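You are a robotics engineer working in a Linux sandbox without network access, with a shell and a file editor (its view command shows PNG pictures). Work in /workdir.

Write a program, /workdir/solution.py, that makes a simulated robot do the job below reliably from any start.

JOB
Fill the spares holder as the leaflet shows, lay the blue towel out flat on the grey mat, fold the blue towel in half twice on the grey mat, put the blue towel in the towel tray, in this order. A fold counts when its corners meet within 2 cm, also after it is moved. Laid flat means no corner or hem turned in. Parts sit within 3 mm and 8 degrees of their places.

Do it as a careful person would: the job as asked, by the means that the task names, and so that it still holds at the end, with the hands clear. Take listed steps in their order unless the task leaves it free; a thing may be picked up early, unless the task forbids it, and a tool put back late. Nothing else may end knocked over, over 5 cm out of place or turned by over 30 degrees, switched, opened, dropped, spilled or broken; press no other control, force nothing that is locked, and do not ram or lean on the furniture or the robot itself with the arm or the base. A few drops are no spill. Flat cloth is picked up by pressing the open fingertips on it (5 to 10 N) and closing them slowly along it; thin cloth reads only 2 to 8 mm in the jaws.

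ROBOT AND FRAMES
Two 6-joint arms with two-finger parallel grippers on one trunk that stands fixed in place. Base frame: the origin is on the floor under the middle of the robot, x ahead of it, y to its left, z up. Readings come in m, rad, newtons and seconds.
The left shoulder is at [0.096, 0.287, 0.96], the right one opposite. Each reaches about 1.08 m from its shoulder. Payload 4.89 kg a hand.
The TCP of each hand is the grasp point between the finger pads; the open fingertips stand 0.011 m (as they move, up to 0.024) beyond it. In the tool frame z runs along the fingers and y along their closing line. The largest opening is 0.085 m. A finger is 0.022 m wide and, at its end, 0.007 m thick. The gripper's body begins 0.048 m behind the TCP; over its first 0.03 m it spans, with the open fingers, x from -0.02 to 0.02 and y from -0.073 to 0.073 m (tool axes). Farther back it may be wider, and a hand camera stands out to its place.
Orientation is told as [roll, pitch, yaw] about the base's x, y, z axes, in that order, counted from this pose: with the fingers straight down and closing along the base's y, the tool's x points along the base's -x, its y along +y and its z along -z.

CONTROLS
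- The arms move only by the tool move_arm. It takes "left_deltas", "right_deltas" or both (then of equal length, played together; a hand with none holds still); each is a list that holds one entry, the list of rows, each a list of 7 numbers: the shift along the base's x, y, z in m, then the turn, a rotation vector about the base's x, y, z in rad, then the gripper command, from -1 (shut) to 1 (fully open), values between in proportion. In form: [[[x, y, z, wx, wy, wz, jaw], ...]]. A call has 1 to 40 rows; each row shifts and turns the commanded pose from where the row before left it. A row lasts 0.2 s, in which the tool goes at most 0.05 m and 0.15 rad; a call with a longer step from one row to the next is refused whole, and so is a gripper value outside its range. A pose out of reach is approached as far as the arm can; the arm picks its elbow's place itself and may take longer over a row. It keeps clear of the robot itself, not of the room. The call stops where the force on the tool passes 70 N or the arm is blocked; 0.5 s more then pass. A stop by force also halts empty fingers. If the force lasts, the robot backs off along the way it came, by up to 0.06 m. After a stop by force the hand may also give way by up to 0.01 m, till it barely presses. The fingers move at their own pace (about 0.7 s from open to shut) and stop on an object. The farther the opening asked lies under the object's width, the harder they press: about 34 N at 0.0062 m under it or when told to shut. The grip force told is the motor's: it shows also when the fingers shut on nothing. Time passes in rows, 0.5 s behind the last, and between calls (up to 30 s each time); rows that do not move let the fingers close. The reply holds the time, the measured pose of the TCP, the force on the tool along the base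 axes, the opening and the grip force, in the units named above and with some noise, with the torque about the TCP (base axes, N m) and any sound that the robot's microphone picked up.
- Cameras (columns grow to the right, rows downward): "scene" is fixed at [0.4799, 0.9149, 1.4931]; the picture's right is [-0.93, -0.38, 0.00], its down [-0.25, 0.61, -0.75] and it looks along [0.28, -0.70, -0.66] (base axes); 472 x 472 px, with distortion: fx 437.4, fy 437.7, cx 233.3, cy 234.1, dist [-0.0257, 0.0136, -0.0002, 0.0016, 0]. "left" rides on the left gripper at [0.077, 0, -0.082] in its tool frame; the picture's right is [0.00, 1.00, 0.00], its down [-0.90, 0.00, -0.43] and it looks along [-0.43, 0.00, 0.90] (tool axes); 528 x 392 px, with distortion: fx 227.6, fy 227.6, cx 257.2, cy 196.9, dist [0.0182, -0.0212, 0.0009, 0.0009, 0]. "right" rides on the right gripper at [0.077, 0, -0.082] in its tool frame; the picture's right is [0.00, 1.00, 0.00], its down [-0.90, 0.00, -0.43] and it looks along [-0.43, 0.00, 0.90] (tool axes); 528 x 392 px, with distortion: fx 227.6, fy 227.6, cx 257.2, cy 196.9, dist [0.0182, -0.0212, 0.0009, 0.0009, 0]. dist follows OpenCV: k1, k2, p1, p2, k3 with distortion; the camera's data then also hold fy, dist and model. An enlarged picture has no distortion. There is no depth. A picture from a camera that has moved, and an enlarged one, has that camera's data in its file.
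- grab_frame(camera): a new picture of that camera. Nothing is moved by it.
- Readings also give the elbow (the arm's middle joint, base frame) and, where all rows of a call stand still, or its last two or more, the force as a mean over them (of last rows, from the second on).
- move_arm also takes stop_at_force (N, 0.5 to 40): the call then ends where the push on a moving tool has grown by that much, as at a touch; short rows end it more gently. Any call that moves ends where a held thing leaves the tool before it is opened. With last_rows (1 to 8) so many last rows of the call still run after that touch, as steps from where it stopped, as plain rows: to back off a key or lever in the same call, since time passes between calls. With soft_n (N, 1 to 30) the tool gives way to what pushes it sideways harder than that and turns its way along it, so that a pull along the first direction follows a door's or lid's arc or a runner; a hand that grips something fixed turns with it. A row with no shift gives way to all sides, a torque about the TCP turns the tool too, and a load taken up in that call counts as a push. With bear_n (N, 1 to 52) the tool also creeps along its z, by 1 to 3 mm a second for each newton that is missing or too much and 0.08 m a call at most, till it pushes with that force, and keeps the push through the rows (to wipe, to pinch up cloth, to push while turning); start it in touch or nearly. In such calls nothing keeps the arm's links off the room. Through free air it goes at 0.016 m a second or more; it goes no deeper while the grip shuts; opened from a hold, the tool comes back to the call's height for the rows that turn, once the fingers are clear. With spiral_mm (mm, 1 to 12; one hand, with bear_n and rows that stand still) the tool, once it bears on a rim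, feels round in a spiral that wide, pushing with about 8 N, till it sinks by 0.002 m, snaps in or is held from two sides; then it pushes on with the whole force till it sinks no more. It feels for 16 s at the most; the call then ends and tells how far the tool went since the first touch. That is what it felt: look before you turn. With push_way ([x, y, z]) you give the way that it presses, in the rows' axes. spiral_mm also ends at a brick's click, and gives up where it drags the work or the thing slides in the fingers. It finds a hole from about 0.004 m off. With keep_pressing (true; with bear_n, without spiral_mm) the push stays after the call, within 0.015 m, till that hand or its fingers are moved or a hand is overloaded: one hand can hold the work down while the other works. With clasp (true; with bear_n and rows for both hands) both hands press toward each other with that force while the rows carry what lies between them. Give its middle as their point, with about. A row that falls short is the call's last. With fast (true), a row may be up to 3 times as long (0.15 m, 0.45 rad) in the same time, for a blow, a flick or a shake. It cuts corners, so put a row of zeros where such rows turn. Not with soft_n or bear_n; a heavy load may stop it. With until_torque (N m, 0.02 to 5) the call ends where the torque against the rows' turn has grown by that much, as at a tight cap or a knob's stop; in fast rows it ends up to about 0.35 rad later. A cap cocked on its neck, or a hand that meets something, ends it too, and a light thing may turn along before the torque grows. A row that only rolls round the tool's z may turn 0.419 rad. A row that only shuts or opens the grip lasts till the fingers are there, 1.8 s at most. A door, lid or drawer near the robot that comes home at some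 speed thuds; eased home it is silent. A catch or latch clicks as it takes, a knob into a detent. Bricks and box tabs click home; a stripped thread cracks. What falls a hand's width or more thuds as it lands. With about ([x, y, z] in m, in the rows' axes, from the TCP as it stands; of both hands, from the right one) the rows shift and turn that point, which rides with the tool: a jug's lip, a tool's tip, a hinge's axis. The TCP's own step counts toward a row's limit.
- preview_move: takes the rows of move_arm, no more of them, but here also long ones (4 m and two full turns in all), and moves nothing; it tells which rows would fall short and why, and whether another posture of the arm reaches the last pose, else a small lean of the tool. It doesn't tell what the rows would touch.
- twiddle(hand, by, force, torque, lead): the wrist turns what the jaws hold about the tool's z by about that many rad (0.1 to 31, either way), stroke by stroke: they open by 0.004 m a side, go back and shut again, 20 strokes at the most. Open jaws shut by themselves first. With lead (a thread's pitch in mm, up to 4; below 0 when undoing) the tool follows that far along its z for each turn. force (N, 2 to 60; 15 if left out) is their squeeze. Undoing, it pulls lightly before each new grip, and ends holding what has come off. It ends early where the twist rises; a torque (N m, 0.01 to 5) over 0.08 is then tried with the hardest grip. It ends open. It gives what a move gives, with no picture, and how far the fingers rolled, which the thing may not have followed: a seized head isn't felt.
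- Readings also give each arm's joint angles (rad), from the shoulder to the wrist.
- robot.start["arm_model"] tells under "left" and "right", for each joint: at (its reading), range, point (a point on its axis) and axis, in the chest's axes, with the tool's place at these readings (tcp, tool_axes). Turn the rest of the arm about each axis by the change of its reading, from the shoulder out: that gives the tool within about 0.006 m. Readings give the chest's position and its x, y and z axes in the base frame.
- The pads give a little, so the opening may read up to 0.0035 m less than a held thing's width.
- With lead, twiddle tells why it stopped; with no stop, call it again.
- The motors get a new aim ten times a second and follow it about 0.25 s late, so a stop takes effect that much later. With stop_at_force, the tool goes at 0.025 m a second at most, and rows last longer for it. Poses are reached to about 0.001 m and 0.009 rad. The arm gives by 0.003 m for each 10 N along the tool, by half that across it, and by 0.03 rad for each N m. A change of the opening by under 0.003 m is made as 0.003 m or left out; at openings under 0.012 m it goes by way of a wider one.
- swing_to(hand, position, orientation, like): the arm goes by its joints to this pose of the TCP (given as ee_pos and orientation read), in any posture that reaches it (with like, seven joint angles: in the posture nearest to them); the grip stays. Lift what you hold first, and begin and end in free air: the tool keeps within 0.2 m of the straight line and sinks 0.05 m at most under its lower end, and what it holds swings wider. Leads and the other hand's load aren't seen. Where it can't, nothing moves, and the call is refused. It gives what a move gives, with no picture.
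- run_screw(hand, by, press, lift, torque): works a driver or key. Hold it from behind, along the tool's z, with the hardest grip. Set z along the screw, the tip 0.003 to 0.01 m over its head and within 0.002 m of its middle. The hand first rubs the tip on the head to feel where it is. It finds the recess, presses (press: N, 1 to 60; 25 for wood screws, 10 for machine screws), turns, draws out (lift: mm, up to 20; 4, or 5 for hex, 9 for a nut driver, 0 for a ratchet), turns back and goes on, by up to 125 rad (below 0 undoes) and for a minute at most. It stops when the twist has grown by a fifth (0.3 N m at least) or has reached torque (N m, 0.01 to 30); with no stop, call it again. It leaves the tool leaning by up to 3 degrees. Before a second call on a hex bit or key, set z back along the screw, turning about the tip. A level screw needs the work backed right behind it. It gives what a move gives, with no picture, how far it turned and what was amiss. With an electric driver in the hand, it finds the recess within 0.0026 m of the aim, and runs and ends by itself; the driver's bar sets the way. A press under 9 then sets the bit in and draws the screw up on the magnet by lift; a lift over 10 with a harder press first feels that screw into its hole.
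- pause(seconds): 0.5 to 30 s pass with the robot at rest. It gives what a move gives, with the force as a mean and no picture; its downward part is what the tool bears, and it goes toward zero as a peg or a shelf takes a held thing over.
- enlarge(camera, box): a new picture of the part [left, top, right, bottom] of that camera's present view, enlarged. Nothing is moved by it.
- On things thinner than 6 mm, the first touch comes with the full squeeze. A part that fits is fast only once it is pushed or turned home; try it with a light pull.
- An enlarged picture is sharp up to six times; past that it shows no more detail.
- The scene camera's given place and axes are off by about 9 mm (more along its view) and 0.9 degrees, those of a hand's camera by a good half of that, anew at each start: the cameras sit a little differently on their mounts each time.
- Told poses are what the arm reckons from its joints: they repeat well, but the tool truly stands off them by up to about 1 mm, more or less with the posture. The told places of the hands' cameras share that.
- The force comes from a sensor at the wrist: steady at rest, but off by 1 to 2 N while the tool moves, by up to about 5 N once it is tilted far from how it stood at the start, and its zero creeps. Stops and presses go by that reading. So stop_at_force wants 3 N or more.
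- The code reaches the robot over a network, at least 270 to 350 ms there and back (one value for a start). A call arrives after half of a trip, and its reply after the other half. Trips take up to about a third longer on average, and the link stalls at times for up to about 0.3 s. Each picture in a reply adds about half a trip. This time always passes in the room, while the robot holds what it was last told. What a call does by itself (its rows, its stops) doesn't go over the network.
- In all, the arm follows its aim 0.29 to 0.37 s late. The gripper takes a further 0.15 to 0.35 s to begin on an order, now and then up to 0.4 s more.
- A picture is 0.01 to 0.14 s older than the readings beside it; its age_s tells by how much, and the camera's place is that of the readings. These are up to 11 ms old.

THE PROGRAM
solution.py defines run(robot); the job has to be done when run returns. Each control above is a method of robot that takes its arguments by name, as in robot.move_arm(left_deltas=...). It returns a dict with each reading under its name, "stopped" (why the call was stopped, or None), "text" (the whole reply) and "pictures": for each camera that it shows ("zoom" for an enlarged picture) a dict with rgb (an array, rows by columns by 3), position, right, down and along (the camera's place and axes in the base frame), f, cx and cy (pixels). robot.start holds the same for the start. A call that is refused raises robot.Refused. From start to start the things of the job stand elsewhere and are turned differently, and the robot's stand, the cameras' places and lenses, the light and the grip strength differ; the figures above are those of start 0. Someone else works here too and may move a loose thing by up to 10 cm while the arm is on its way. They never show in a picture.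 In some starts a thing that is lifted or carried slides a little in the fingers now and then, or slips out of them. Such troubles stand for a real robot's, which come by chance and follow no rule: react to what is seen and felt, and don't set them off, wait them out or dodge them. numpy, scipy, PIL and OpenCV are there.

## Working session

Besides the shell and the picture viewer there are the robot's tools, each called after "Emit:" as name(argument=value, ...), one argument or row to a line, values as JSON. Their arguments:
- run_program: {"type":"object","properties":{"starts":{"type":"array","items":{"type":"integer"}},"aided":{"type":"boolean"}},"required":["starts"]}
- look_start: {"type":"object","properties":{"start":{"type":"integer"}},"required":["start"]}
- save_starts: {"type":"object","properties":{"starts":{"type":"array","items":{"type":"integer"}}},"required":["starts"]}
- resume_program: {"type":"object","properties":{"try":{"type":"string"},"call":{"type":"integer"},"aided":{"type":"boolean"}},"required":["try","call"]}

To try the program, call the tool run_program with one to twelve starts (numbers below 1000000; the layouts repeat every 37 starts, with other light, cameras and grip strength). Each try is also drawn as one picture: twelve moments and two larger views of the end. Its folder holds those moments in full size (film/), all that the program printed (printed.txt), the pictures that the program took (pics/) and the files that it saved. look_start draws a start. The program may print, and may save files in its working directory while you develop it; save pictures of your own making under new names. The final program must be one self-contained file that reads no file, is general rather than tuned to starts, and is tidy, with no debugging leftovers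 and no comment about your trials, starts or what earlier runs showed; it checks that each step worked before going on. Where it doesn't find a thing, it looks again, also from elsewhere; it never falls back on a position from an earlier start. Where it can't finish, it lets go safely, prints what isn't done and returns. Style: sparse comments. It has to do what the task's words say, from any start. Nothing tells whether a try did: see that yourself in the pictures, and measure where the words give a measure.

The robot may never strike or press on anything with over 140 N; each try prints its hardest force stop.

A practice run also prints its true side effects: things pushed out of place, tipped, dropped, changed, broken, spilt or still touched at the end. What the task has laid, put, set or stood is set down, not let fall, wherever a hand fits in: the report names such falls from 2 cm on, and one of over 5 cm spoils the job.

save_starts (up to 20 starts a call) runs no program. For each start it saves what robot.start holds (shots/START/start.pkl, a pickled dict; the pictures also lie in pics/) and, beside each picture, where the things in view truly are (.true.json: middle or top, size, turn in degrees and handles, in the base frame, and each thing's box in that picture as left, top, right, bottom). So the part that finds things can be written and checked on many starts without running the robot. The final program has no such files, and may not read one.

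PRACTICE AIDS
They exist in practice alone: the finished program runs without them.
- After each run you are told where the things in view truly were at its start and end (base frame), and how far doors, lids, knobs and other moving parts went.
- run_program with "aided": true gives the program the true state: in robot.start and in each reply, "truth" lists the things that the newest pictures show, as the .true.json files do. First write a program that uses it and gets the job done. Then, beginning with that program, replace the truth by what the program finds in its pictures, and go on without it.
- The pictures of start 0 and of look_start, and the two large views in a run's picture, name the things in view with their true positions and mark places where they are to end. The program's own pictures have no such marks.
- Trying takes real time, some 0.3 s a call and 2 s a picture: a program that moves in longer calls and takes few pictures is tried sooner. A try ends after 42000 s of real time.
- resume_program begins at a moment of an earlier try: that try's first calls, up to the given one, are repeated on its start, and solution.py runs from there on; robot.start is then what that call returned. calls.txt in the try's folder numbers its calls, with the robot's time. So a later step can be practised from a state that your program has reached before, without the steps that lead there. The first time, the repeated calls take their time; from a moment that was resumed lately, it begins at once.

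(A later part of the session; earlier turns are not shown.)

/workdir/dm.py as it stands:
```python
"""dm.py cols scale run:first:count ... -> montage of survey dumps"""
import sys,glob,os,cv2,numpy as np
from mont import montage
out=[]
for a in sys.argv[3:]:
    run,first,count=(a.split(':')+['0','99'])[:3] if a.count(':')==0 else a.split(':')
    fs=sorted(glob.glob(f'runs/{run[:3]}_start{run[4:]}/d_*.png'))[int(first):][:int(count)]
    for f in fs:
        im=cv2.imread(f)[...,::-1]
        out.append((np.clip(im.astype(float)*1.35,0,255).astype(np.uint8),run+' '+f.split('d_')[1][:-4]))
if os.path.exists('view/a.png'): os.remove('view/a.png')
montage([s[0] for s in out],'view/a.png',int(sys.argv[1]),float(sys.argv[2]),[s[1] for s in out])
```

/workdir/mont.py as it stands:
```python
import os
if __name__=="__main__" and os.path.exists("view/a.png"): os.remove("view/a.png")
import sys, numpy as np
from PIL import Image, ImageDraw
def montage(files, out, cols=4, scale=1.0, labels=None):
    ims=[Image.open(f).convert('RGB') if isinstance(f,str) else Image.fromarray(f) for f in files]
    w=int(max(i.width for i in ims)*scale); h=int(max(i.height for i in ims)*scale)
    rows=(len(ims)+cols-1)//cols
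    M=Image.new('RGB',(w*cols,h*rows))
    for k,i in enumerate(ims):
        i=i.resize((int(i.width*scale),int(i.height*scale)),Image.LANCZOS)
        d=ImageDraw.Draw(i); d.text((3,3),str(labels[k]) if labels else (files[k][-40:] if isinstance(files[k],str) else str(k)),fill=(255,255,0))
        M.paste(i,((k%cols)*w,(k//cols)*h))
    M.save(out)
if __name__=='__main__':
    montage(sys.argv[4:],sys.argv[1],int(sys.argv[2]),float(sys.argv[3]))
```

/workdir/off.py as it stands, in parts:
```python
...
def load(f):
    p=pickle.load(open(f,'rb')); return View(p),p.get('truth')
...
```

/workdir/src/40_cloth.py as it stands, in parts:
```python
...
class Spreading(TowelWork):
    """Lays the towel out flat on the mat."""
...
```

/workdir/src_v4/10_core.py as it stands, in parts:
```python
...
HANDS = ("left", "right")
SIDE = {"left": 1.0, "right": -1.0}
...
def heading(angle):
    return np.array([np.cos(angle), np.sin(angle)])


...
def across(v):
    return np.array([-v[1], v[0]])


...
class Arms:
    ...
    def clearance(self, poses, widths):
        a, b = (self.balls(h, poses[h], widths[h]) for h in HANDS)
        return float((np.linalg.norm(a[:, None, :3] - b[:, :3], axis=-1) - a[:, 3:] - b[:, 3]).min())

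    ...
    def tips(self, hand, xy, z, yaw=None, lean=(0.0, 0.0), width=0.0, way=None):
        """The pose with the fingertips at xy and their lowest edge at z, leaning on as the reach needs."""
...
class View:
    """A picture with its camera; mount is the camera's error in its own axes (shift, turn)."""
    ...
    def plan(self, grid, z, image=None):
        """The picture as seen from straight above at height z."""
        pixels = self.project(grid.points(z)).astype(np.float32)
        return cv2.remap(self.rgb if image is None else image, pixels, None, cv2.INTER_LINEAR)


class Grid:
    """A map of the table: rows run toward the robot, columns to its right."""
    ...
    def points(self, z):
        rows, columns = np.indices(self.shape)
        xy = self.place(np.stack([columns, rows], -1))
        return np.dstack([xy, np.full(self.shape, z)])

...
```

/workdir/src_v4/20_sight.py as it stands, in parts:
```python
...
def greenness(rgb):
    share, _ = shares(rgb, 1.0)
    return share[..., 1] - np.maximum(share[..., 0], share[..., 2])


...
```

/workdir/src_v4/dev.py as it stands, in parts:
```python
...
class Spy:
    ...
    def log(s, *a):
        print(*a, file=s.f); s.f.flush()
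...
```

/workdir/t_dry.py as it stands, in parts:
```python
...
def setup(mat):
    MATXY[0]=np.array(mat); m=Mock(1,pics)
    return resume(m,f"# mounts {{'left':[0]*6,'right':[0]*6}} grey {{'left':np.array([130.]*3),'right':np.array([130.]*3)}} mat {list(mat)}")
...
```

View /workdir/view/a.png

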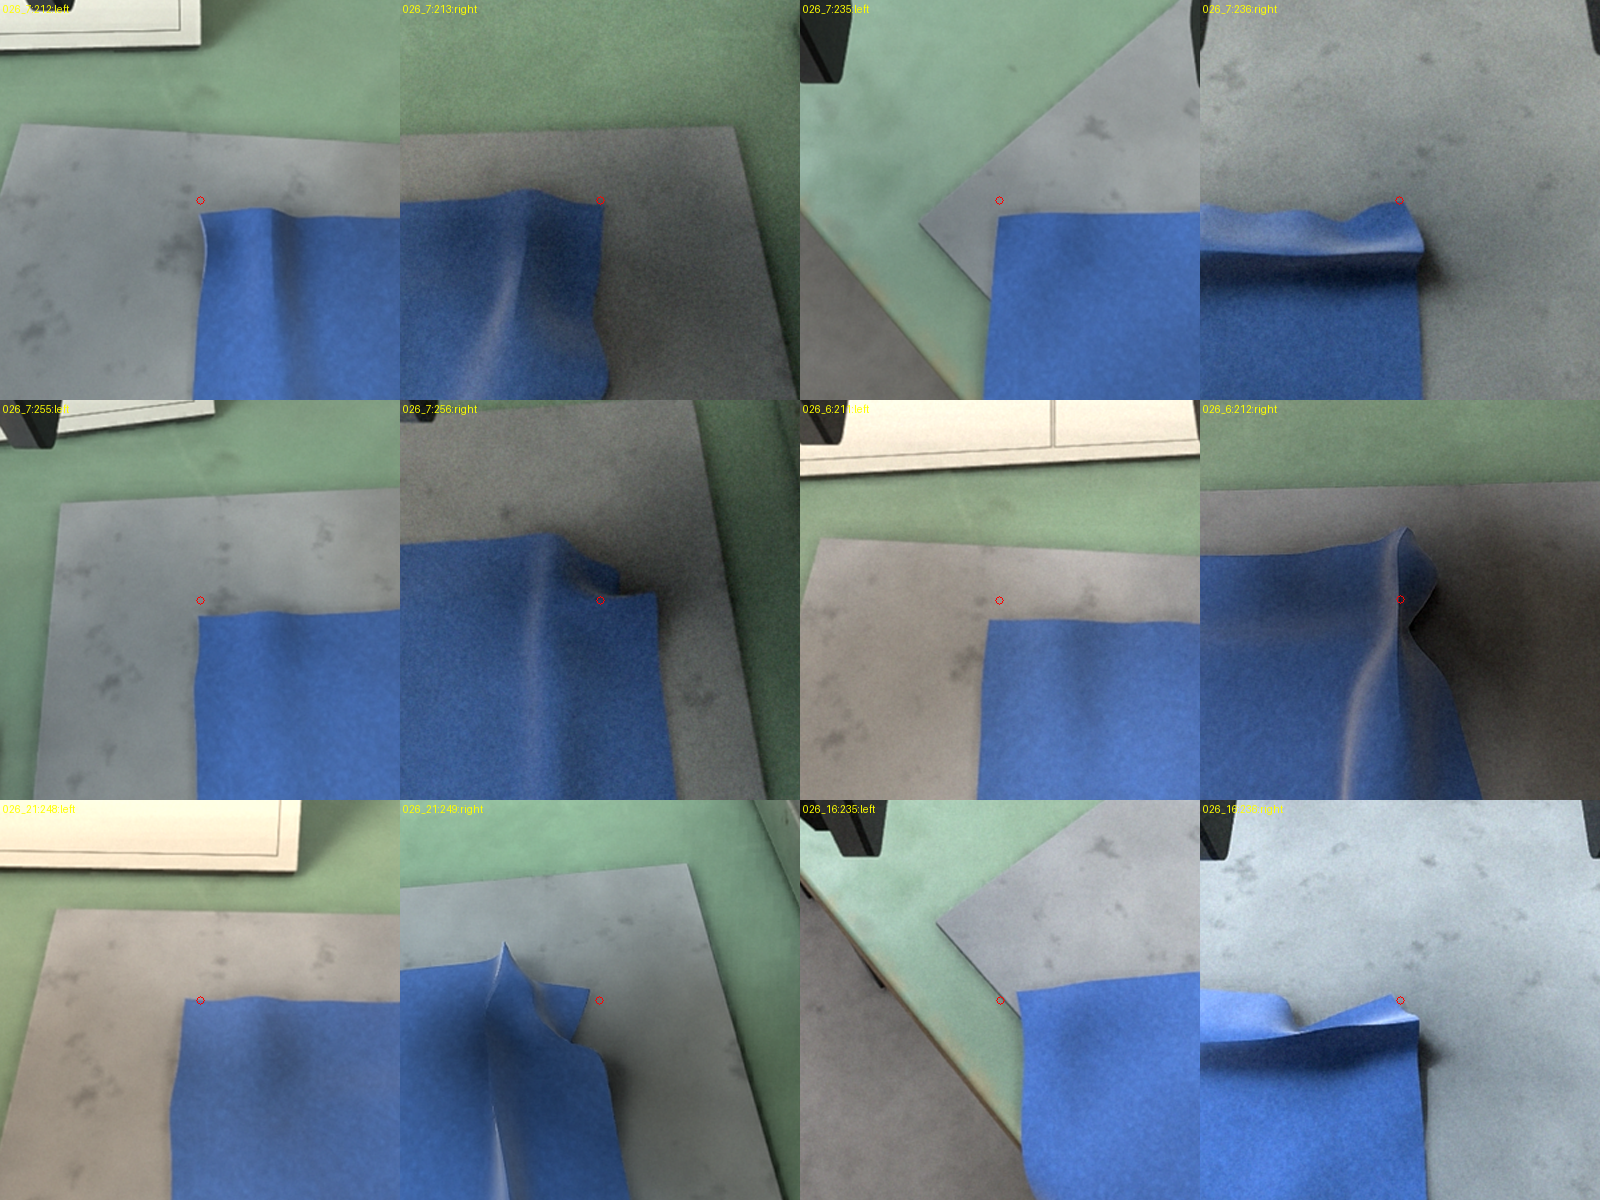

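```bash
cd /workdir && grep -E "^(21[1-9]|22[0-9]|23[0-2]|# (grip|span|tip) (21|22|23))" runs/026_start7/log.txt | cut -c1-200 | sed -E 's/move_arm wall [0-9]+ //' | grep -v enlarge | awk 'NR<9 || NR>14'; echo; for s in 17 18 3; do grep -E "^# (grip|span|length|trouble|survey)" runs/026_start$s/log.txt | cut -c1-90 | tr '\n' ';' | cut -c1-1500; echo; done
```

```text
211 t 491.7 | l [0.9658, 0.1146, 0.8813] F [-1.0, -0.6, 1.1] w 0.07 | r [0.9649, -0.1337, 0.8825] F [0.8, 0.0, 1.7] w 0.0703 
# tip 212 left [0.9787 0.1212] [0.5 1. ] true [-3.  2.]
# tip 213 right [ 0.9812 -0.1427] [ 3.5 -3. ] true [ 1. -1.]
214 t 494.5 | l [0.9603, 0.0946, 0.7715] F [-0.2, -0.6, 0.9] w 0.036 | r [0.9634, -0.1158, 0.7697] F [0.6, 0.7, 1.1] w 0.0364 
215 t 496.4 | l [0.9612, 0.0939, 0.7701] F [-2.9, -0.1, 5.8] w 0.0364 | r [0.9638, -0.1158, 0.7689] F [-0.2, -0.1, 5.6] w 0.0364 {'bear_n': 6}
216 t 498.4 | l [0.9616, 0.0791, 0.7713] F [-0.7, 3.2, 5.9] w 0.0059 | r [0.9645, -0.1011, 0.7702] F [0.3, -3.2, 4.9] w 0.0028 {'bear_n': 6}
217 t 500.4 | l [0.961, 0.0774, 0.7848] F [-0.5, -0.3, 0.5] w 0.0024 | r [0.964, -0.0994, 0.7848] F [0.9, -0.1, 1.4] w 0.0028 
# grip 217 0.036 [('left', 0.0024, 0.24), ('right', 0.0028, 0.22)]
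224 t 513.8 | l [0.7197, 0.0885, 1.1173] F [-0.2, -0.6, 0.2] w 0.0024 | r [0.7198, -0.108, 1.1177] F [0.2, -0.1, 0.6] w 0.0028 
225 t 515.4 | l [0.7196, 0.091, 1.1177] F [-0.4, -5.9, 0.1] w 0.0024 | r [0.7195, -0.1099, 1.118] F [0.2, 5.8, 1.2] w 0.0028 
# span 225 0.1944
226 t 525.2 | l [0.8348, -0.0393, 0.7902] F [-0.6, 0.5, 0.3] w 0.0024 | r [0.6981, -0.1774, 0.7913] F [0.5, -0.3, -0.1] w 0.0028 
227 t 526.5 | l [0.8471, -0.0517, 0.7879] F [-0.4, 0.1, 0.5] w 0.0024 | r [0.7104, -0.1898, 0.7886] F [0.3, 0.4, 0.6] w 0.0028 
228 t 528.1 | l [0.8428, -0.0567, 0.7734] F [0.5, 1.5, 2.6] w 0.0024 | r [0.7163, -0.184, 0.7733] F [0.6, 0.1, 1.4] w 0.0028 
229 t 529.9 | l [0.8428, -0.0568, 0.773] F [0.1, 1.5, 4.2] w 0.0024 | r [0.7161, -0.1839, 0.7711] F [0.6, 0.5, 2.4] w 0.0028 {'bear_n': 4}
230 t 532.4 | l [0.862, -0.0373, 0.7687] F [-1.3, -0.1, 0.8] w 0.0392 | r [0.6968, -0.2035, 0.7691] F [0.1, 0.6, 1.2] w 0.0395 {'bear_n': 4}
231 t 534.2 | l [0.8615, -0.037, 0.8491] F [-0.7, 0.1, -0.2] w 0.0392 | r [0.6965, -0.2032, 0.8492] F [0.0, 0.2, 1.3] w 0.0395 
232 t 538.2 | l [0.5812, 0.36, 1.0398] F [-0.3, -0.1, 0.2] w 0.0392 | r [0.6837, -0.0997, 1.0855] F [0.7, 0.3, 1.6] w 0.0851 
# tip 235 left [0.6493 0.1727] [-0.25 -0.25] true [-0.  1.]
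# tip 236 right [ 0.8693 -0.0393] [-0.7  2.7] true [-1. -1.]

# survey 137 share 0.287 truth 0.27;# grip 144 0.032 [('right', 0.0023, 0.0)];# survey 148 share 0.464 truth 0.48;# length 148 0.3522;# grip 154 0.032 [('left', 0.0032, 0.0)];# span 161 0.3307;# survey 168 share 0.547 truth 0.52;# grip 172 0.036 [('left', 0.0017, 0.0)];# span 177 0.2213;# trouble 178 the towel slipped from the left hand;# survey 184 share 0.393 truth 0.39;# grip 191 0.032 [('right', 0.0023, 0.0)];# survey 195 share 0.538 truth 0.54;# length 195 0.3688;# grip 201 0.032 [('left', 0.002, 0.0)];# span 208 0.348;# survey 215 share 0.568 truth 0.54;# grip 219 0.036 [('left', 0.0017, 0.0)];# span 232 0.2834;# trouble 233 the towel slipped from the left hand;# survey 239 share 0.313 truth 0.32;# grip 246 0.032 [('right', 0.002, 0.0)];# survey 250 share 0.428 truth 0.41;# length 250 0.3233;# grip 261 0.032 [('right', 0.0023, 0.0)];# survey 265 share 0.561 truth 0.58;# length 265 0.3544;# grip 271 0.032 [('left', 0.0023, 0.0)];# span 279 0.3416;# survey 286 share 0.666 truth 0.63;# grip 290 0.036 [('left', 0.002, 0.0)];# span 294 0.2153;# survey 301 share 0.920 truth 0.91 | 14/8 z1 | -3/11 z6 | 3/2 z2 | 4/2 z1 [274 272 267 30;# grip 308 0.036 [('left', 0.002, 0.04), ('right', 0.0023, 0.24)];# span 315 0.1966;# survey 322 share 0.981 truth 0.98 | 21/21 z1 | 3/1 z1 | 3/3 z1 | 5/1 z1 [264 309 275 315;# grip 327 0.042 [('left', 0.0023, 0.0), ('right', 0.0023, 0.0)];# survey 337 share 0.543 truth 0.53;# grip 347 0.042 [('right', 0.002, 0.62)];# grip 355 0.042 [('left', 0.00

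# survey 137 share 0.286 truth 0.29;# grip 144 0.032 [('right', 0.0023, 0.0)];# survey 148 share 0.445 truth 0.45;# length 148 0.3409;# grip 154 0.032 [('left', 0.0029, 0.0)];# span 161 0.32;# survey 168 share 0.590 truth 0.55;# grip 172 0.036 [('left', 0.0012, 0.0)];# span 176 0.2166;# trouble 177 the towel slipped from the left hand;# survey 183 share 0.689 truth 0.68;# grip 190 0.036 [('left', 0.002, 0.24), ('right', 0.0023, 0.06)];# span 198 0.1847;# survey 205 share 0.927 truth 0.91 | -1/11 z6 | 4/1 z3 | 7/4 z1 | 13/26 z10 [249 288 278 ;# grip 212 0.036 [('left', 0.002, 0.32), ('right', 0.0023, 0.08)];# span 218 0.1683;# trouble 218 the hands would get in each other's way;# survey 224 share 0.285 truth 0.29;# grip 231 0.032 [('right', 0.002, 0.0)];# survey 234 share 0.409 truth 0.42;# length 234 0.3345;# grip 245 0.032 [('right', 0.002, 0.0)];# survey 249 share 0.414 truth 0.41;# length 249 0.3457;# grip 255 0.032 [('left', 0.002, 0.0)];# span 262 0.3246;# survey 269 share 0.657 truth 0.62;# grip 273 0.036 [('left', 0.002, 0.0)];# span 277 0.2158;# survey 284 share 0.652 truth 0.67;# trouble end the towel is not laid flat;

# survey 137 share 0.275 truth 0.28;# grip 144 0.032 [('right', 0.0021, 0.0)];# survey 148 share 0.460 truth 0.5;# length 148 0.367;# grip 154 0.032 [('left', 0.0028, 0.0)];# span 163 0.3621;# survey 170 share 0.655 truth 0.61;# grip 174 0.036 [('left', 0.0007, 0.0)];# grip 178 0.048 [('left', 0.0023, 0.0)];# span 183 0.2206;# survey 190 share 0.932 truth 0.92 | 7/27 z1 | 4/2 z3 | 2/2 z1 | 4/19 z1 [227 287 281 308;# grip 197 0.036 [('left', 0.0028, 0.08), ('right', 0.0028, 0.22)];# span 205 0.169;# survey 212 share 0.924 truth 0.91 | 11/20 z1 | 3/2 z2 | 4/2 z1 | -2/40 z1 [215 304 280 3;# grip 219 0.032 [('right', 0.0023, 0.0)];# survey 222 share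 0.351 truth 0.44;# length 222 0.3587;# grip 228 0.032 [('left', 0.0032, 0.0)];# span 236 0.3461;# survey 243 share 0.536 truth 0.5;# grip 247 0.036 [('left', 0.0016, 0.0)];# span 250 0.206;# trouble 251 stopped in row 6 (left hand): the held thing left the tool; the commanded po;# survey 257 share 0.374 truth 0.38;# grip 264 0.032 [('right', 0.0023, 0.0)];# survey 268 share 0.371 truth 0.43;# length 268 0.3354;# grip 274 0.032 [('left', 0.0039, 0.0)];# span 278 0.2908;# survey 285 share 0.391 truth 0.39;# trouble 285 the hands would get in each other's way;# survey 292 share 0.244 truth 0.25;# trouble end the towel is not laid flat;
```

```bash
cd /workdir && python3 dm.py 6 0.5 026_1:1:8 026_2:1:9 026_6:1:7 026_18:1:6
```

```text
(no output)
```

View /workdir/view/a.png

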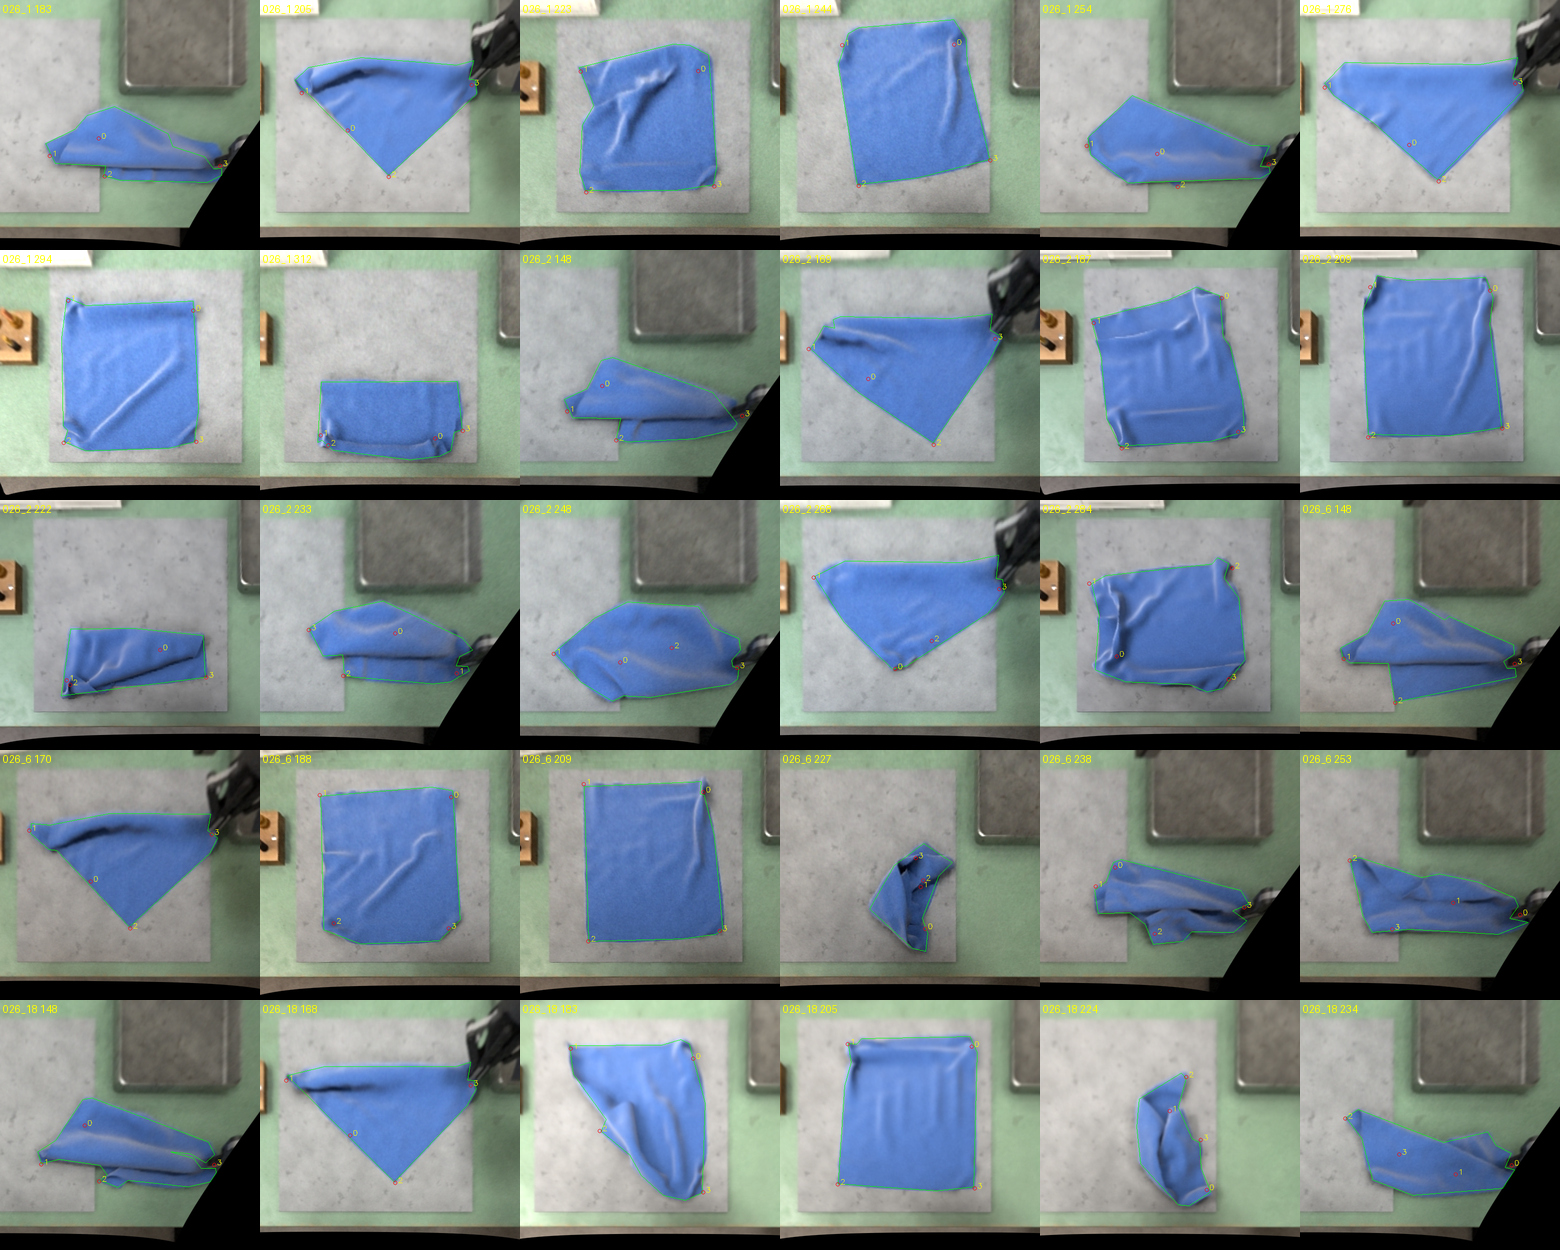

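```bash
cd /workdir
cat > t_cl.py <<'E'
from t_dry import *
for mat in ((0.871,0.1),(0.821,-0.1),(0.821,0.1)):
  A,B=setup(mat); S=Spreading(A,B); print(mat)
  for ahead in (None,'left','right'):
    for lean in (0,0.3,0.5):
      row=[]
      for span in (0.11,0.13,0.15,0.17,0.2):
        turn=-SIDE[ahead]*np.pi/4 if ahead else 0; way=heading(turn)
        end=[0.07,-SIDE[ahead]*0.03]-SIDE[ahead]*across(way)*(span/2+.05)-0.013*way if ahead else np.array([.125,0]); run=.44 if ahead else .405
        cs=[]
        for back,z in ((run,.35),(run,.2),(run/2,.06),(0,.02)):
            P={h:A.tips(h,B.mat+end-way*back+SIDE[h]*across(way)*span/2,B.mat_z+z,turn,-SIDE[h]*across(way)*lean*((h!=ahead) if ahead else .5)) for h in HANDS}
            cs.append(A.clearance(P,{h:0 for h in HANDS}))
        row.append('%4.0f/%4.0f'%(min(cs)*1000,cs[-1]*1000))
      print('  ',ahead,lean,*row)
E
python3 t_cl.py; cat off.py; python3 - <<'E'
from off import *
import re
for s in (1,2,4,5,7,21):
    L=open(f'runs/026_start{s}/log.txt').read()
    mounts,grey,mat=[eval(x) for x in re.search(r'# mounts (.*) grey (.*) mat (.*)',L).groups()]
    n=int(re.findall(r'# survey (\d+) share 0.9',L)[-1])
    p=pickle.load(open(glob.glob(f'runs/026_start{s}/p{n:03d}_*')[0],'rb')); v=View(p,np.array(mounts['right']))
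    g=Grid(np.array(mat)+[0.02,-0.17],np.array([0.29,0.5]),0.001); im=v.plan(g,0.746)
    pts=g.points(0)[...,:2]-mat; sel=abs(pts[0,:,1])<0.1
    prof=np.median(greenness(im)[:,sel],1); x=pts[:,0,0]
    print(s,np.round(mat,3),[(round(a,3),round(float(b),2)) for a,b in zip(x,prof) if -0.24<a<-0.221][::2], round(x[(prof>0.05)&(x<-0.2)].min(),3))
E
```

```text
(0.871, 0.1)
   None 0  -14/  21    6/  39   26/  55   46/  73   76/ 100
   None 0.3   13/  44   33/  61   53/  79   73/  98  103/ 125
   None 0.5   32/  60   52/  78   72/  96   92/ 114  122/ 142
   left 0  -51/ -15  -41/   5  -26/  18  -10/  33   17/  57
   left 0.3    7/  13   24/  33   42/  53   59/  73   87/ 103
   left 0.5   32/  32   52/  52   72/  72   92/  92  122/ 122
   right 0  -15/  -3   -3/  12   10/  29   26/  47   51/  75
   right 0.3   14/  19   34/  37   54/  55   74/  74  102/ 102
   right 0.5   33/  36   53/  54   73/  73   92/  92  121/ 121
(0.821, -0.1)
   None 0  -14/   9    6/  26   26/  44   46/  62   76/  90
   None 0.3   13/  31   33/  49   53/  67   73/  86  103/ 114
   None 0.5   32/  47   52/  65   72/  84   92/ 102  122/ 131
   left 0  -14/ -10   -1/   7   13/  26   28/  45   53/  75
   left 0.3   14/  15   34/  34   53/  53   73/  73  102/ 102
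   left 0.5   33/  33   53/  53   72/  72   92/  92  121/ 121
   right 0  -53/ -14  -42/   2  -28/  16  -11/  31   16/  56
   right 0.3    6/  14   23/  34   41/  54   58/  74   86/ 104
   right 0.5   33/  33   53/  53   73/  73   93/  93  123/ 123
(0.821, 0.1)
   None 0  -14/   9    6/  26   26/  44   46/  62   76/  90
   None 0.3   13/  31   33/  49   53/  67   73/  86  103/ 114
   None 0.5   32/  47   52/  65   72/  84   92/ 102  122/ 131
   left 0  -53/ -14  -42/   2  -28/  16  -11/  31   16/  56
   left 0.3    6/  14   23/  34   41/  54   58/  74   86/ 104
   left 0.5   33/  33   53/  53   73/  73   93/  93  123/ 123
   right 0  -14/ -10   -1/   7   13/  26   28/  45   53/  75
   right 0.3   14/  15   34/  34   53/  53   73/  73  102/ 102
   right 0.5   33/  33   53/  53   72/  72   92/  92  121/ 121
import pickle,glob,numpy as np,cv2,time,sys
from mont import montage
for f in ('10_core','20_sight')+tuple(getattr(sys,'extra',())): exec(open(f'src/{f}.py').read(),globals())
def load(f):
    p=pickle.load(open(f,'rb')); return View(p),p.get('truth')
def thing(t,n): return next((x for x in t if x['name']==n),None)
1 [0.872 0.1  ] [(np.float64(-0.222), 0.07), (np.float64(-0.224), 0.02), (np.float64(-0.226), -0.06), (np.float64(-0.228), -0.09), (np.float64(-0.23), -0.09), (np.float64(-0.232), -0.09), (np.float64(-0.234), -0.09), (np.float64(-0.236), -0.09), (np.float64(-0.238), -0.09)] -0.222
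2 [ 0.82 -0.05] [(np.float64(-0.222), 0.04), (np.float64(-0.224), -0.02), (np.float64(-0.226), -0.05), (np.float64(-0.228), -0.05), (np.float64(-0.23), -0.05), (np.float64(-0.232), -0.05), (np.float64(-0.234), -0.05), (np.float64(-0.236), -0.05), (np.float64(-0.238), -0.05)] -0.221
4 [0.82 0.  ] [(np.float64(-0.222), 0.11), (np.float64(-0.224), 0.07), (np.float64(-0.226), 0.01), (np.float64(-0.228), -0.01), (np.float64(-0.23), -0.02), (np.float64(-0.232), -0.02), (np.float64(-0.234), -0.01), (np.float64(-0.236), -0.02), (np.float64(-0.238), -0.02)] -0.224
5 [0.82 0.05] [(np.float64(-0.222), 0.06), (np.float64(-0.224), -0.0), (np.float64(-0.226), -0.05), (np.float64(-0.228), -0.05), (np.float64(-0.23), -0.05), (np.float64(-0.232), -0.05), (np.float64(-0.234), -0.05), (np.float64(-0.236), -0.06), (np.float64(-0.238), -0.05)] -0.222
7 [0.82 0.  ] [(np.float64(-0.222), 0.09), (np.float64(-0.224), 0.04), (np.float64(-0.226), -0.0), (np.float64(-0.228), -0.01), (np.float64(-0.23), -0.01), (np.float64(-0.232), -0.01), (np.float64(-0.234), -0.01), (np.float64(-0.236), -0.0), (np.float64(-0.238), 0.0)] -0.223
21 [0.87 0.  ] [(np.float64(-0.222), 0.1), (np.float64(-0.224), 0.03), (np.float64(-0.226), -0.03), (np.float64(-0.228), -0.04), (np.float64(-0.23), -0.04), (np.float64(-0.232), -0.04), (np.float64(-0.234), -0.04), (np.float64(-0.236), -0.03), (np.float64(-0.238), -0.0)] -0.223
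```

```bash
cd /workdir && ls && cat build.sh && wc -l src/*.py && cat src/10_core.py
```

```text
build.sh
crop.py
dm.py
ed.py
exp
fstrip.py
lg.sh
mock.py
mont.py
off.py
pics
plans.py
runs
sheet.py
shots
show.sh
sm.sh
solution.py
src
src_v2
src_v3
src_v4
start0
strip.py
t_cal.py
t_cl.py
t_col.py
t_cross.py
t_det.py
t_det2.py
t_dry.py
t_dry2.py
t_dry3.py
t_dry4.py
t_flat.py
t_hold.py
t_hold2.py
t_par.py
t_par2.py
t_par3.py
t_tray.py
view
#!/bin/bash
cat src/[1-8]0_*.py src/dev.py "$@" > solution.py; python3 -c "import solution"; date
  295 src/10_core.py
  162 src/20_sight.py
  438 src/30_parts.py
  462 src/40_cloth.py
  105 src/50_fold.py
   45 src/base0.py
   98 src/dev.py
 1605 total
import itertools
from collections import namedtuple

import cv2
import numpy as np
from scipy import ndimage
from scipy.optimize import least_squares
from scipy.spatial.transform import Rotation

HANDS = ("left", "right")
SIDE = {"left": 1.0, "right": -1.0}
OTHER = {"left": "right", "right": "left"}
TOOL_DOWN = np.diag([-1.0, 1.0, -1.0])
UP = np.array([0.0, 0.0, 1.0])
FULL_OPEN = 0.085
CAMERA_PLACE = np.array([0.077, 0, -0.082])
CAMERA_AXES = np.array([[0, 1, 0], [-0.903, 0, -0.43], [-0.43, 0, 0.903]])


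class Trouble(Exception):
    """A step did not work out."""


def unit(v):
    v = np.asarray(v, float)
    return v / max(np.linalg.norm(v), 1e-9)


def heading(angle):
    return np.array([np.cos(angle), np.sin(angle)])


def bearing(v):
    return float(np.arctan2(v[1], v[0]))


def across(v):
    return np.array([-v[1], v[0]])


def wrap(angle, period=2 * np.pi):
    return (angle + period / 2) % period - period / 2


def distance(a, b):
    return float(np.linalg.norm(np.subtract(a, b)))


def pose(xy, z, yaw=0.0, lean=(0.0, 0.0)):
    """x, y, z, yaw, and the horizontal way in which the fingers lean (rad)."""
    return np.array([xy[0], xy[1], z, yaw, lean[0], lean[1]], float)


def turn_of(p):
    return Rotation.from_rotvec([p[5], -p[4], 0]) * Rotation.from_rotvec([0, 0, p[3]])


def axes_of(p):
    return turn_of(p).as_matrix() @ TOOL_DOWN


def tip_length(width):
    """How far the fingertips stand beyond the TCP at this opening."""
    return float(np.interp(width, [0, 0.02, 0.043, 0.065, 0.085], [0.024, 0.0236, 0.0215, 0.0175, 0.011]))


def raised(p, dz):
    return p + np.array([0, 0, dz, 0, 0, 0])


def shifted(p, xy, dz=0.0):
    return p + np.array([xy[0], xy[1], dz, 0, 0, 0])


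def fingertips(p, width=0.0):
    return p[:3] + axes_of(p)[:, 2] * tip_length(width)


def tip_pose(xy, z, yaw, lean, width):
    """The pose with the fingertips at xy and their lowest edge at z."""
    p = pose(xy, z, yaw, lean)
    axes = axes_of(p)
    p[:3] -= axes[:, 2] * tip_length(width)
    p[2] += abs(axes[2, 0]) * 0.011 + abs(axes[2, 1]) * (width / 2 + 0.007)
    return p


class Arms:
    """Both arms: straight moves through poses, reach, and pictures."""

    def __init__(self, robot):
        self.robot = robot
        self.reading = robot.start
        self.aim = {h: np.zeros(6) for h in HANDS}
        self.opening = {h: min(robot.start[h + "_gripper_width"], FULL_OPEN) for h in HANDS}
        chest = np.array(robot.start["chest position"])
        self.root = {h: chest + robot.start["arm_model"][h]["point"][0] for h in HANDS}
        self.mount = {h: np.zeros(6) for h in HANDS}
        self.sync()

    def measured(self, hand):
        turn = Rotation.from_euler("xyz", self.reading[hand + "_orientation"])
        fingers = turn.apply([0, 0, -1])
        lean = unit(fingers[:2]) * np.arccos(np.clip(-fingers[2], -1, 1))
        yaw = (Rotation.from_rotvec([lean[1], -lean[0], 0]).inv() * turn).as_rotvec()[2]
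        yaw = self.aim[hand][3] + wrap(yaw - self.aim[hand][3])
        return np.array([*self.reading[hand + "_ee_pos"], yaw, *lean])

    def sync(self, hands=HANDS):
        for h in hands:
            self.aim[h] = self.measured(h)

    def width(self, hand):
        return self.reading[hand + "_gripper_width"]

    def force(self, hand):
        return np.array(self.reading[hand + "_ft_force"], float)

    def wrist(self, hand, p):
        """The wrist's first joint as seen from the arm's root, and the way in which the arm points."""
        fingers = axes_of(p)[:, 2]
        wrist = p[:3] - 0.242 * fingers - self.root[hand]
        offset = np.arcsin(min(1.0, 0.134 / np.hypot(*wrist[:2])))
        out = np.append(heading(bearing(wrist) + SIDE[hand] * offset), 0)
        return wrist - 0.1 * unit(np.cross(fingers, np.cross(UP, out))), out

    def spare_reach(self, hand, p):
        """Metres by which the arm could still stretch in pose p."""
        wrist, out = self.wrist(hand, p)
        return 0.817 - float(np.hypot(wrist @ out, wrist[2]))

    def balls(self, hand, p, width):
        """Rows of x, y, z and radius that cover the hand and the forearm."""
        wrist, out = self.wrist(hand, p)
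        aside = SIDE[hand] * np.cross(UP, out)
        stretch = np.hypot(wrist @ out, wrist[2])
        rise = np.arctan2(wrist[2], wrist @ out) + np.arccos(min((stretch ** 2 + 0.027) / (0.85 * stretch), 1))
        elbow = 0.425 * (np.cos(rise) * out + np.sin(rise) * UP)
        arm = [*np.linspace(elbow, wrist + 0.127 * aside, 7), *(wrist + k * aside for k in (-0.02, 0.05, 0.15))]
        tool = [(0, 0, -back, 0.047) for back in (0.12, 0.16, 0.2, 0.24, 0.27)] + [(*CAMERA_PLACE, 0.035)]
        tool += [(0, side * (width / 2 + y), z, r) for side in (1, -1) for y, z, r in ((0.003, 0.01, 0.014), (0.012, -0.025, 0.02))]
        tool += [(0, side * (0.035 + width / 6), -0.065, 0.027) for side in (1, -1)]
        tool = np.array(tool)
        return np.r_[np.c_[arm + self.root[hand], [0.053] * len(arm)], np.c_[p[:3] + tool[:, :3] @ axes_of(p).T, tool[:, 3]]]

    def clearance(self, poses, widths):
        a, b = (self.balls(h, poses[h], widths[h]) for h in HANDS)
        return float((np.linalg.norm(a[:, None, :3] - b[:, :3], axis=-1) - a[:, 3:] - b[:, 3]).min())

    def outward(self, hand, xy):
        return unit(np.asarray(xy)[:2] - self.root[hand][:2])

    def roll_limit(self, hand, xy, yaw):
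        """The yaw next to the wanted one that the wrist can take at xy."""
        ahead = bearing(self.wrist(hand, pose(xy, 1.0))[1])
        return float(np.clip(yaw, ahead - 2.95, ahead + 2.95))

    def tips(self, hand, xy, z, yaw=None, lean=(0.0, 0.0), width=0.0, way=None):
        """The pose with the fingertips at xy and their lowest edge at z, leaning on as the reach needs."""
        yaw = self.aim[hand][3] if yaw is None else yaw
        way = self.outward(hand, xy) if way is None else way
        for extra in np.arange(0, 1.2, 0.02):
            p = tip_pose(xy, z, yaw, lean + way * extra, width)
            if self.spare_reach(hand, raised(p, 0.015)) > 0.016:
                return p
        raise Trouble(f"the {hand} hand can't reach {np.round(xy, 2)}")

    def above(self, hand, p, dz):
        tips = fingertips(p)
        return self.tips(hand, tips[:2], tips[2] + dz, p[3], p[4:])

    def rows(self, legs):
        """The rows for these legs; refuses those that would bring the arms against each other."""
        rows = {h: [] for h in HANDS if any(h in leg or h + "_width" in leg for leg in legs)}
        aim, opening = dict(self.aim), dict(self.opening)
        least = min(self.clearance(aim, opening) - 0.002, 0.0)
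        for leg in legs:
            goal = {h: leg.get(h, aim[h]) for h in HANDS}
            width = {h: leg.get(h + "_width", opening[h]) for h in HANDS}
            count = leg.get("rows", 1)
            for h in rows:
                change = goal[h] - aim[h]
                turn = abs(change[3]) + np.hypot(*change[4:])
                count = max(count, np.linalg.norm(change[:3]) / leg.get("step", 0.048), turn / 0.145)
            for left in range(int(np.ceil(count - 1e-6)), 0, -1):
                for h in rows:
                    step = (goal[h] - aim[h]) / left
                    turn = (turn_of(aim[h] + step) * turn_of(aim[h]).inv()).as_rotvec()
                    aim[h] = aim[h] + step
                    opening[h] = opening[h] + (width[h] - opening[h]) / left if leg.get("gently") else width[h]
                    rows[h].append([float(v) for v in (*step[:3], *turn, np.clip(2 * opening[h] / FULL_OPEN - 1, -1, 1))])
                if self.clearance(aim, opening) < least:
                    raise Trouble("the hands would get in each other's way")
        self.aim, self.opening = aim, opening
        return rows

    def move(self, *legs, **options):
        """Each leg is a dict of goal poses and widths. Returns why it stopped, or None."""
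        rows = self.rows(legs)
        count = len(next(iter(rows.values())))
        for first in range(0, count, 40):
            deltas = {h + "_deltas": [r[first:first + 40]] for h, r in rows.items()}
            try:
                self.reading = self.robot.move_arm(**deltas, **options)
                stopped = self.reading["stopped"]
            except self.robot.Refused as refusal:
                stopped = f"refused: {refusal}"
            if not stopped and "approached as far as" in self.reading["text"]:
                stopped = "out of reach"
            if stopped:
                self.sync(rows)
                return stopped
        for h in rows:
            free = np.linalg.norm(self.force(h)) < 3.5
            if "bear_n" in options or (free and distance(self.measured(h)[:3], self.aim[h][:3]) > 0.002):
                self.sync([h])
        return None

    def look_at(self, hand, point, half):
        """An enlarged picture that reaches half pixels to each side of the point."""
        p = self.measured(hand)
        local = CAMERA_AXES @ (axes_of(p).T @ (point - p[:3]) - CAMERA_PLACE)
        u, v = local[:2] / local[2] * 228 + [262, 196]
        left, top = np.clip(u - half, 0, 527 - 2 * half), np.clip(v - 0.75 * half, 0, 391 - 1.5 * half)
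        return self.look(hand, [left, top, left + 2 * half, top + 1.5 * half])

    def look(self, camera, box=None):
        if box is None:
            picture = self.robot.grab_frame(camera=camera)["pictures"][camera]
        else:
            picture = self.robot.enlarge(camera=camera, box=[int(v) for v in box])["pictures"]["zoom"]
        return View(picture, self.mount.get(camera))


class View:
    """A picture with its camera; mount is the camera's error in its own axes (shift, turn)."""

    def __init__(self, picture, mount=None):
        self.rgb = np.asarray(picture["rgb"], np.uint8)
        self.told_place = np.array(picture["position"], float)
        told = np.array([picture[k] for k in ("right", "down", "along")], float).T
        self.told_axes = Rotation.from_matrix(told).as_matrix()
        f = picture["f"]
        self.matrix = np.array([[f, 0, picture["cx"]], [0, picture.get("fy", f), picture["cy"]], [0, 0, 1]])
        self.dist = np.array(picture.get("dist", np.zeros(5)), float)
        self.set_mount(np.zeros(6) if mount is None else mount)

    def set_mount(self, mount):
        self.place = self.told_place + self.told_axes @ mount[:3]
        self.axes = self.told_axes @ Rotation.from_rotvec(mount[3:]).as_matrix()

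    def project(self, points):
        local = (np.asarray(points, float) - self.place) @ self.axes
        depth = np.maximum(local[..., 2], 1e-3)
        x, y = local[..., 0] / depth, local[..., 1] / depth
        k1, k2, p1, p2, _ = self.dist
        r2 = np.minimum(x * x + y * y, 2.6)
        gain = 1 + k1 * r2 + k2 * r2 * r2
        u = x * gain + 2 * p1 * x * y + p2 * (r2 + 2 * x * x)
        v = y * gain + 2 * p2 * x * y + p1 * (r2 + 2 * y * y)
        return np.stack([u, v], -1) * self.matrix[[0, 1], [0, 1]] + self.matrix[:2, 2]

    def rays(self, pixels):
        pixels = np.asarray(pixels, float)
        flat = cv2.undistortPoints(pixels.reshape(-1, 1, 2), self.matrix, self.dist).reshape(-1, 2)
        return (np.c_[flat, np.ones(len(flat))] @ self.axes.T).reshape(*pixels.shape[:-1], 3)

    def on_level(self, pixels, z):
        rays = self.rays(pixels)
        return (self.place + rays * ((z - self.place[2]) / rays[..., 2:]))[..., :2]

    def plan(self, grid, z, image=None):
        """The picture as seen from straight above at height z."""
        pixels = self.project(grid.points(z)).astype(np.float32)
        return cv2.remap(self.rgb if image is None else image, pixels, None, cv2.INTER_LINEAR)


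class Grid:
    """A map of the table: rows run toward the robot, columns to its right."""

    def __init__(self, middle, half, cell):
        self.cell = cell
        self.origin = np.asarray(middle, float)[:2] + half
        self.shape = tuple(int(n) for n in np.round(2 * np.broadcast_to(half, 2) / cell) + 1)

    def points(self, z):
        rows, columns = np.indices(self.shape)
        xy = self.place(np.stack([columns, rows], -1))
        return np.dstack([xy, np.full(self.shape, z)])

    def place(self, pixels):
        return self.origin - np.asarray(pixels, float)[..., ::-1] * self.cell

    def pixel(self, xy):
        return ((self.origin - np.asarray(xy, float)[..., :2]) / self.cell)[..., ::-1]
```

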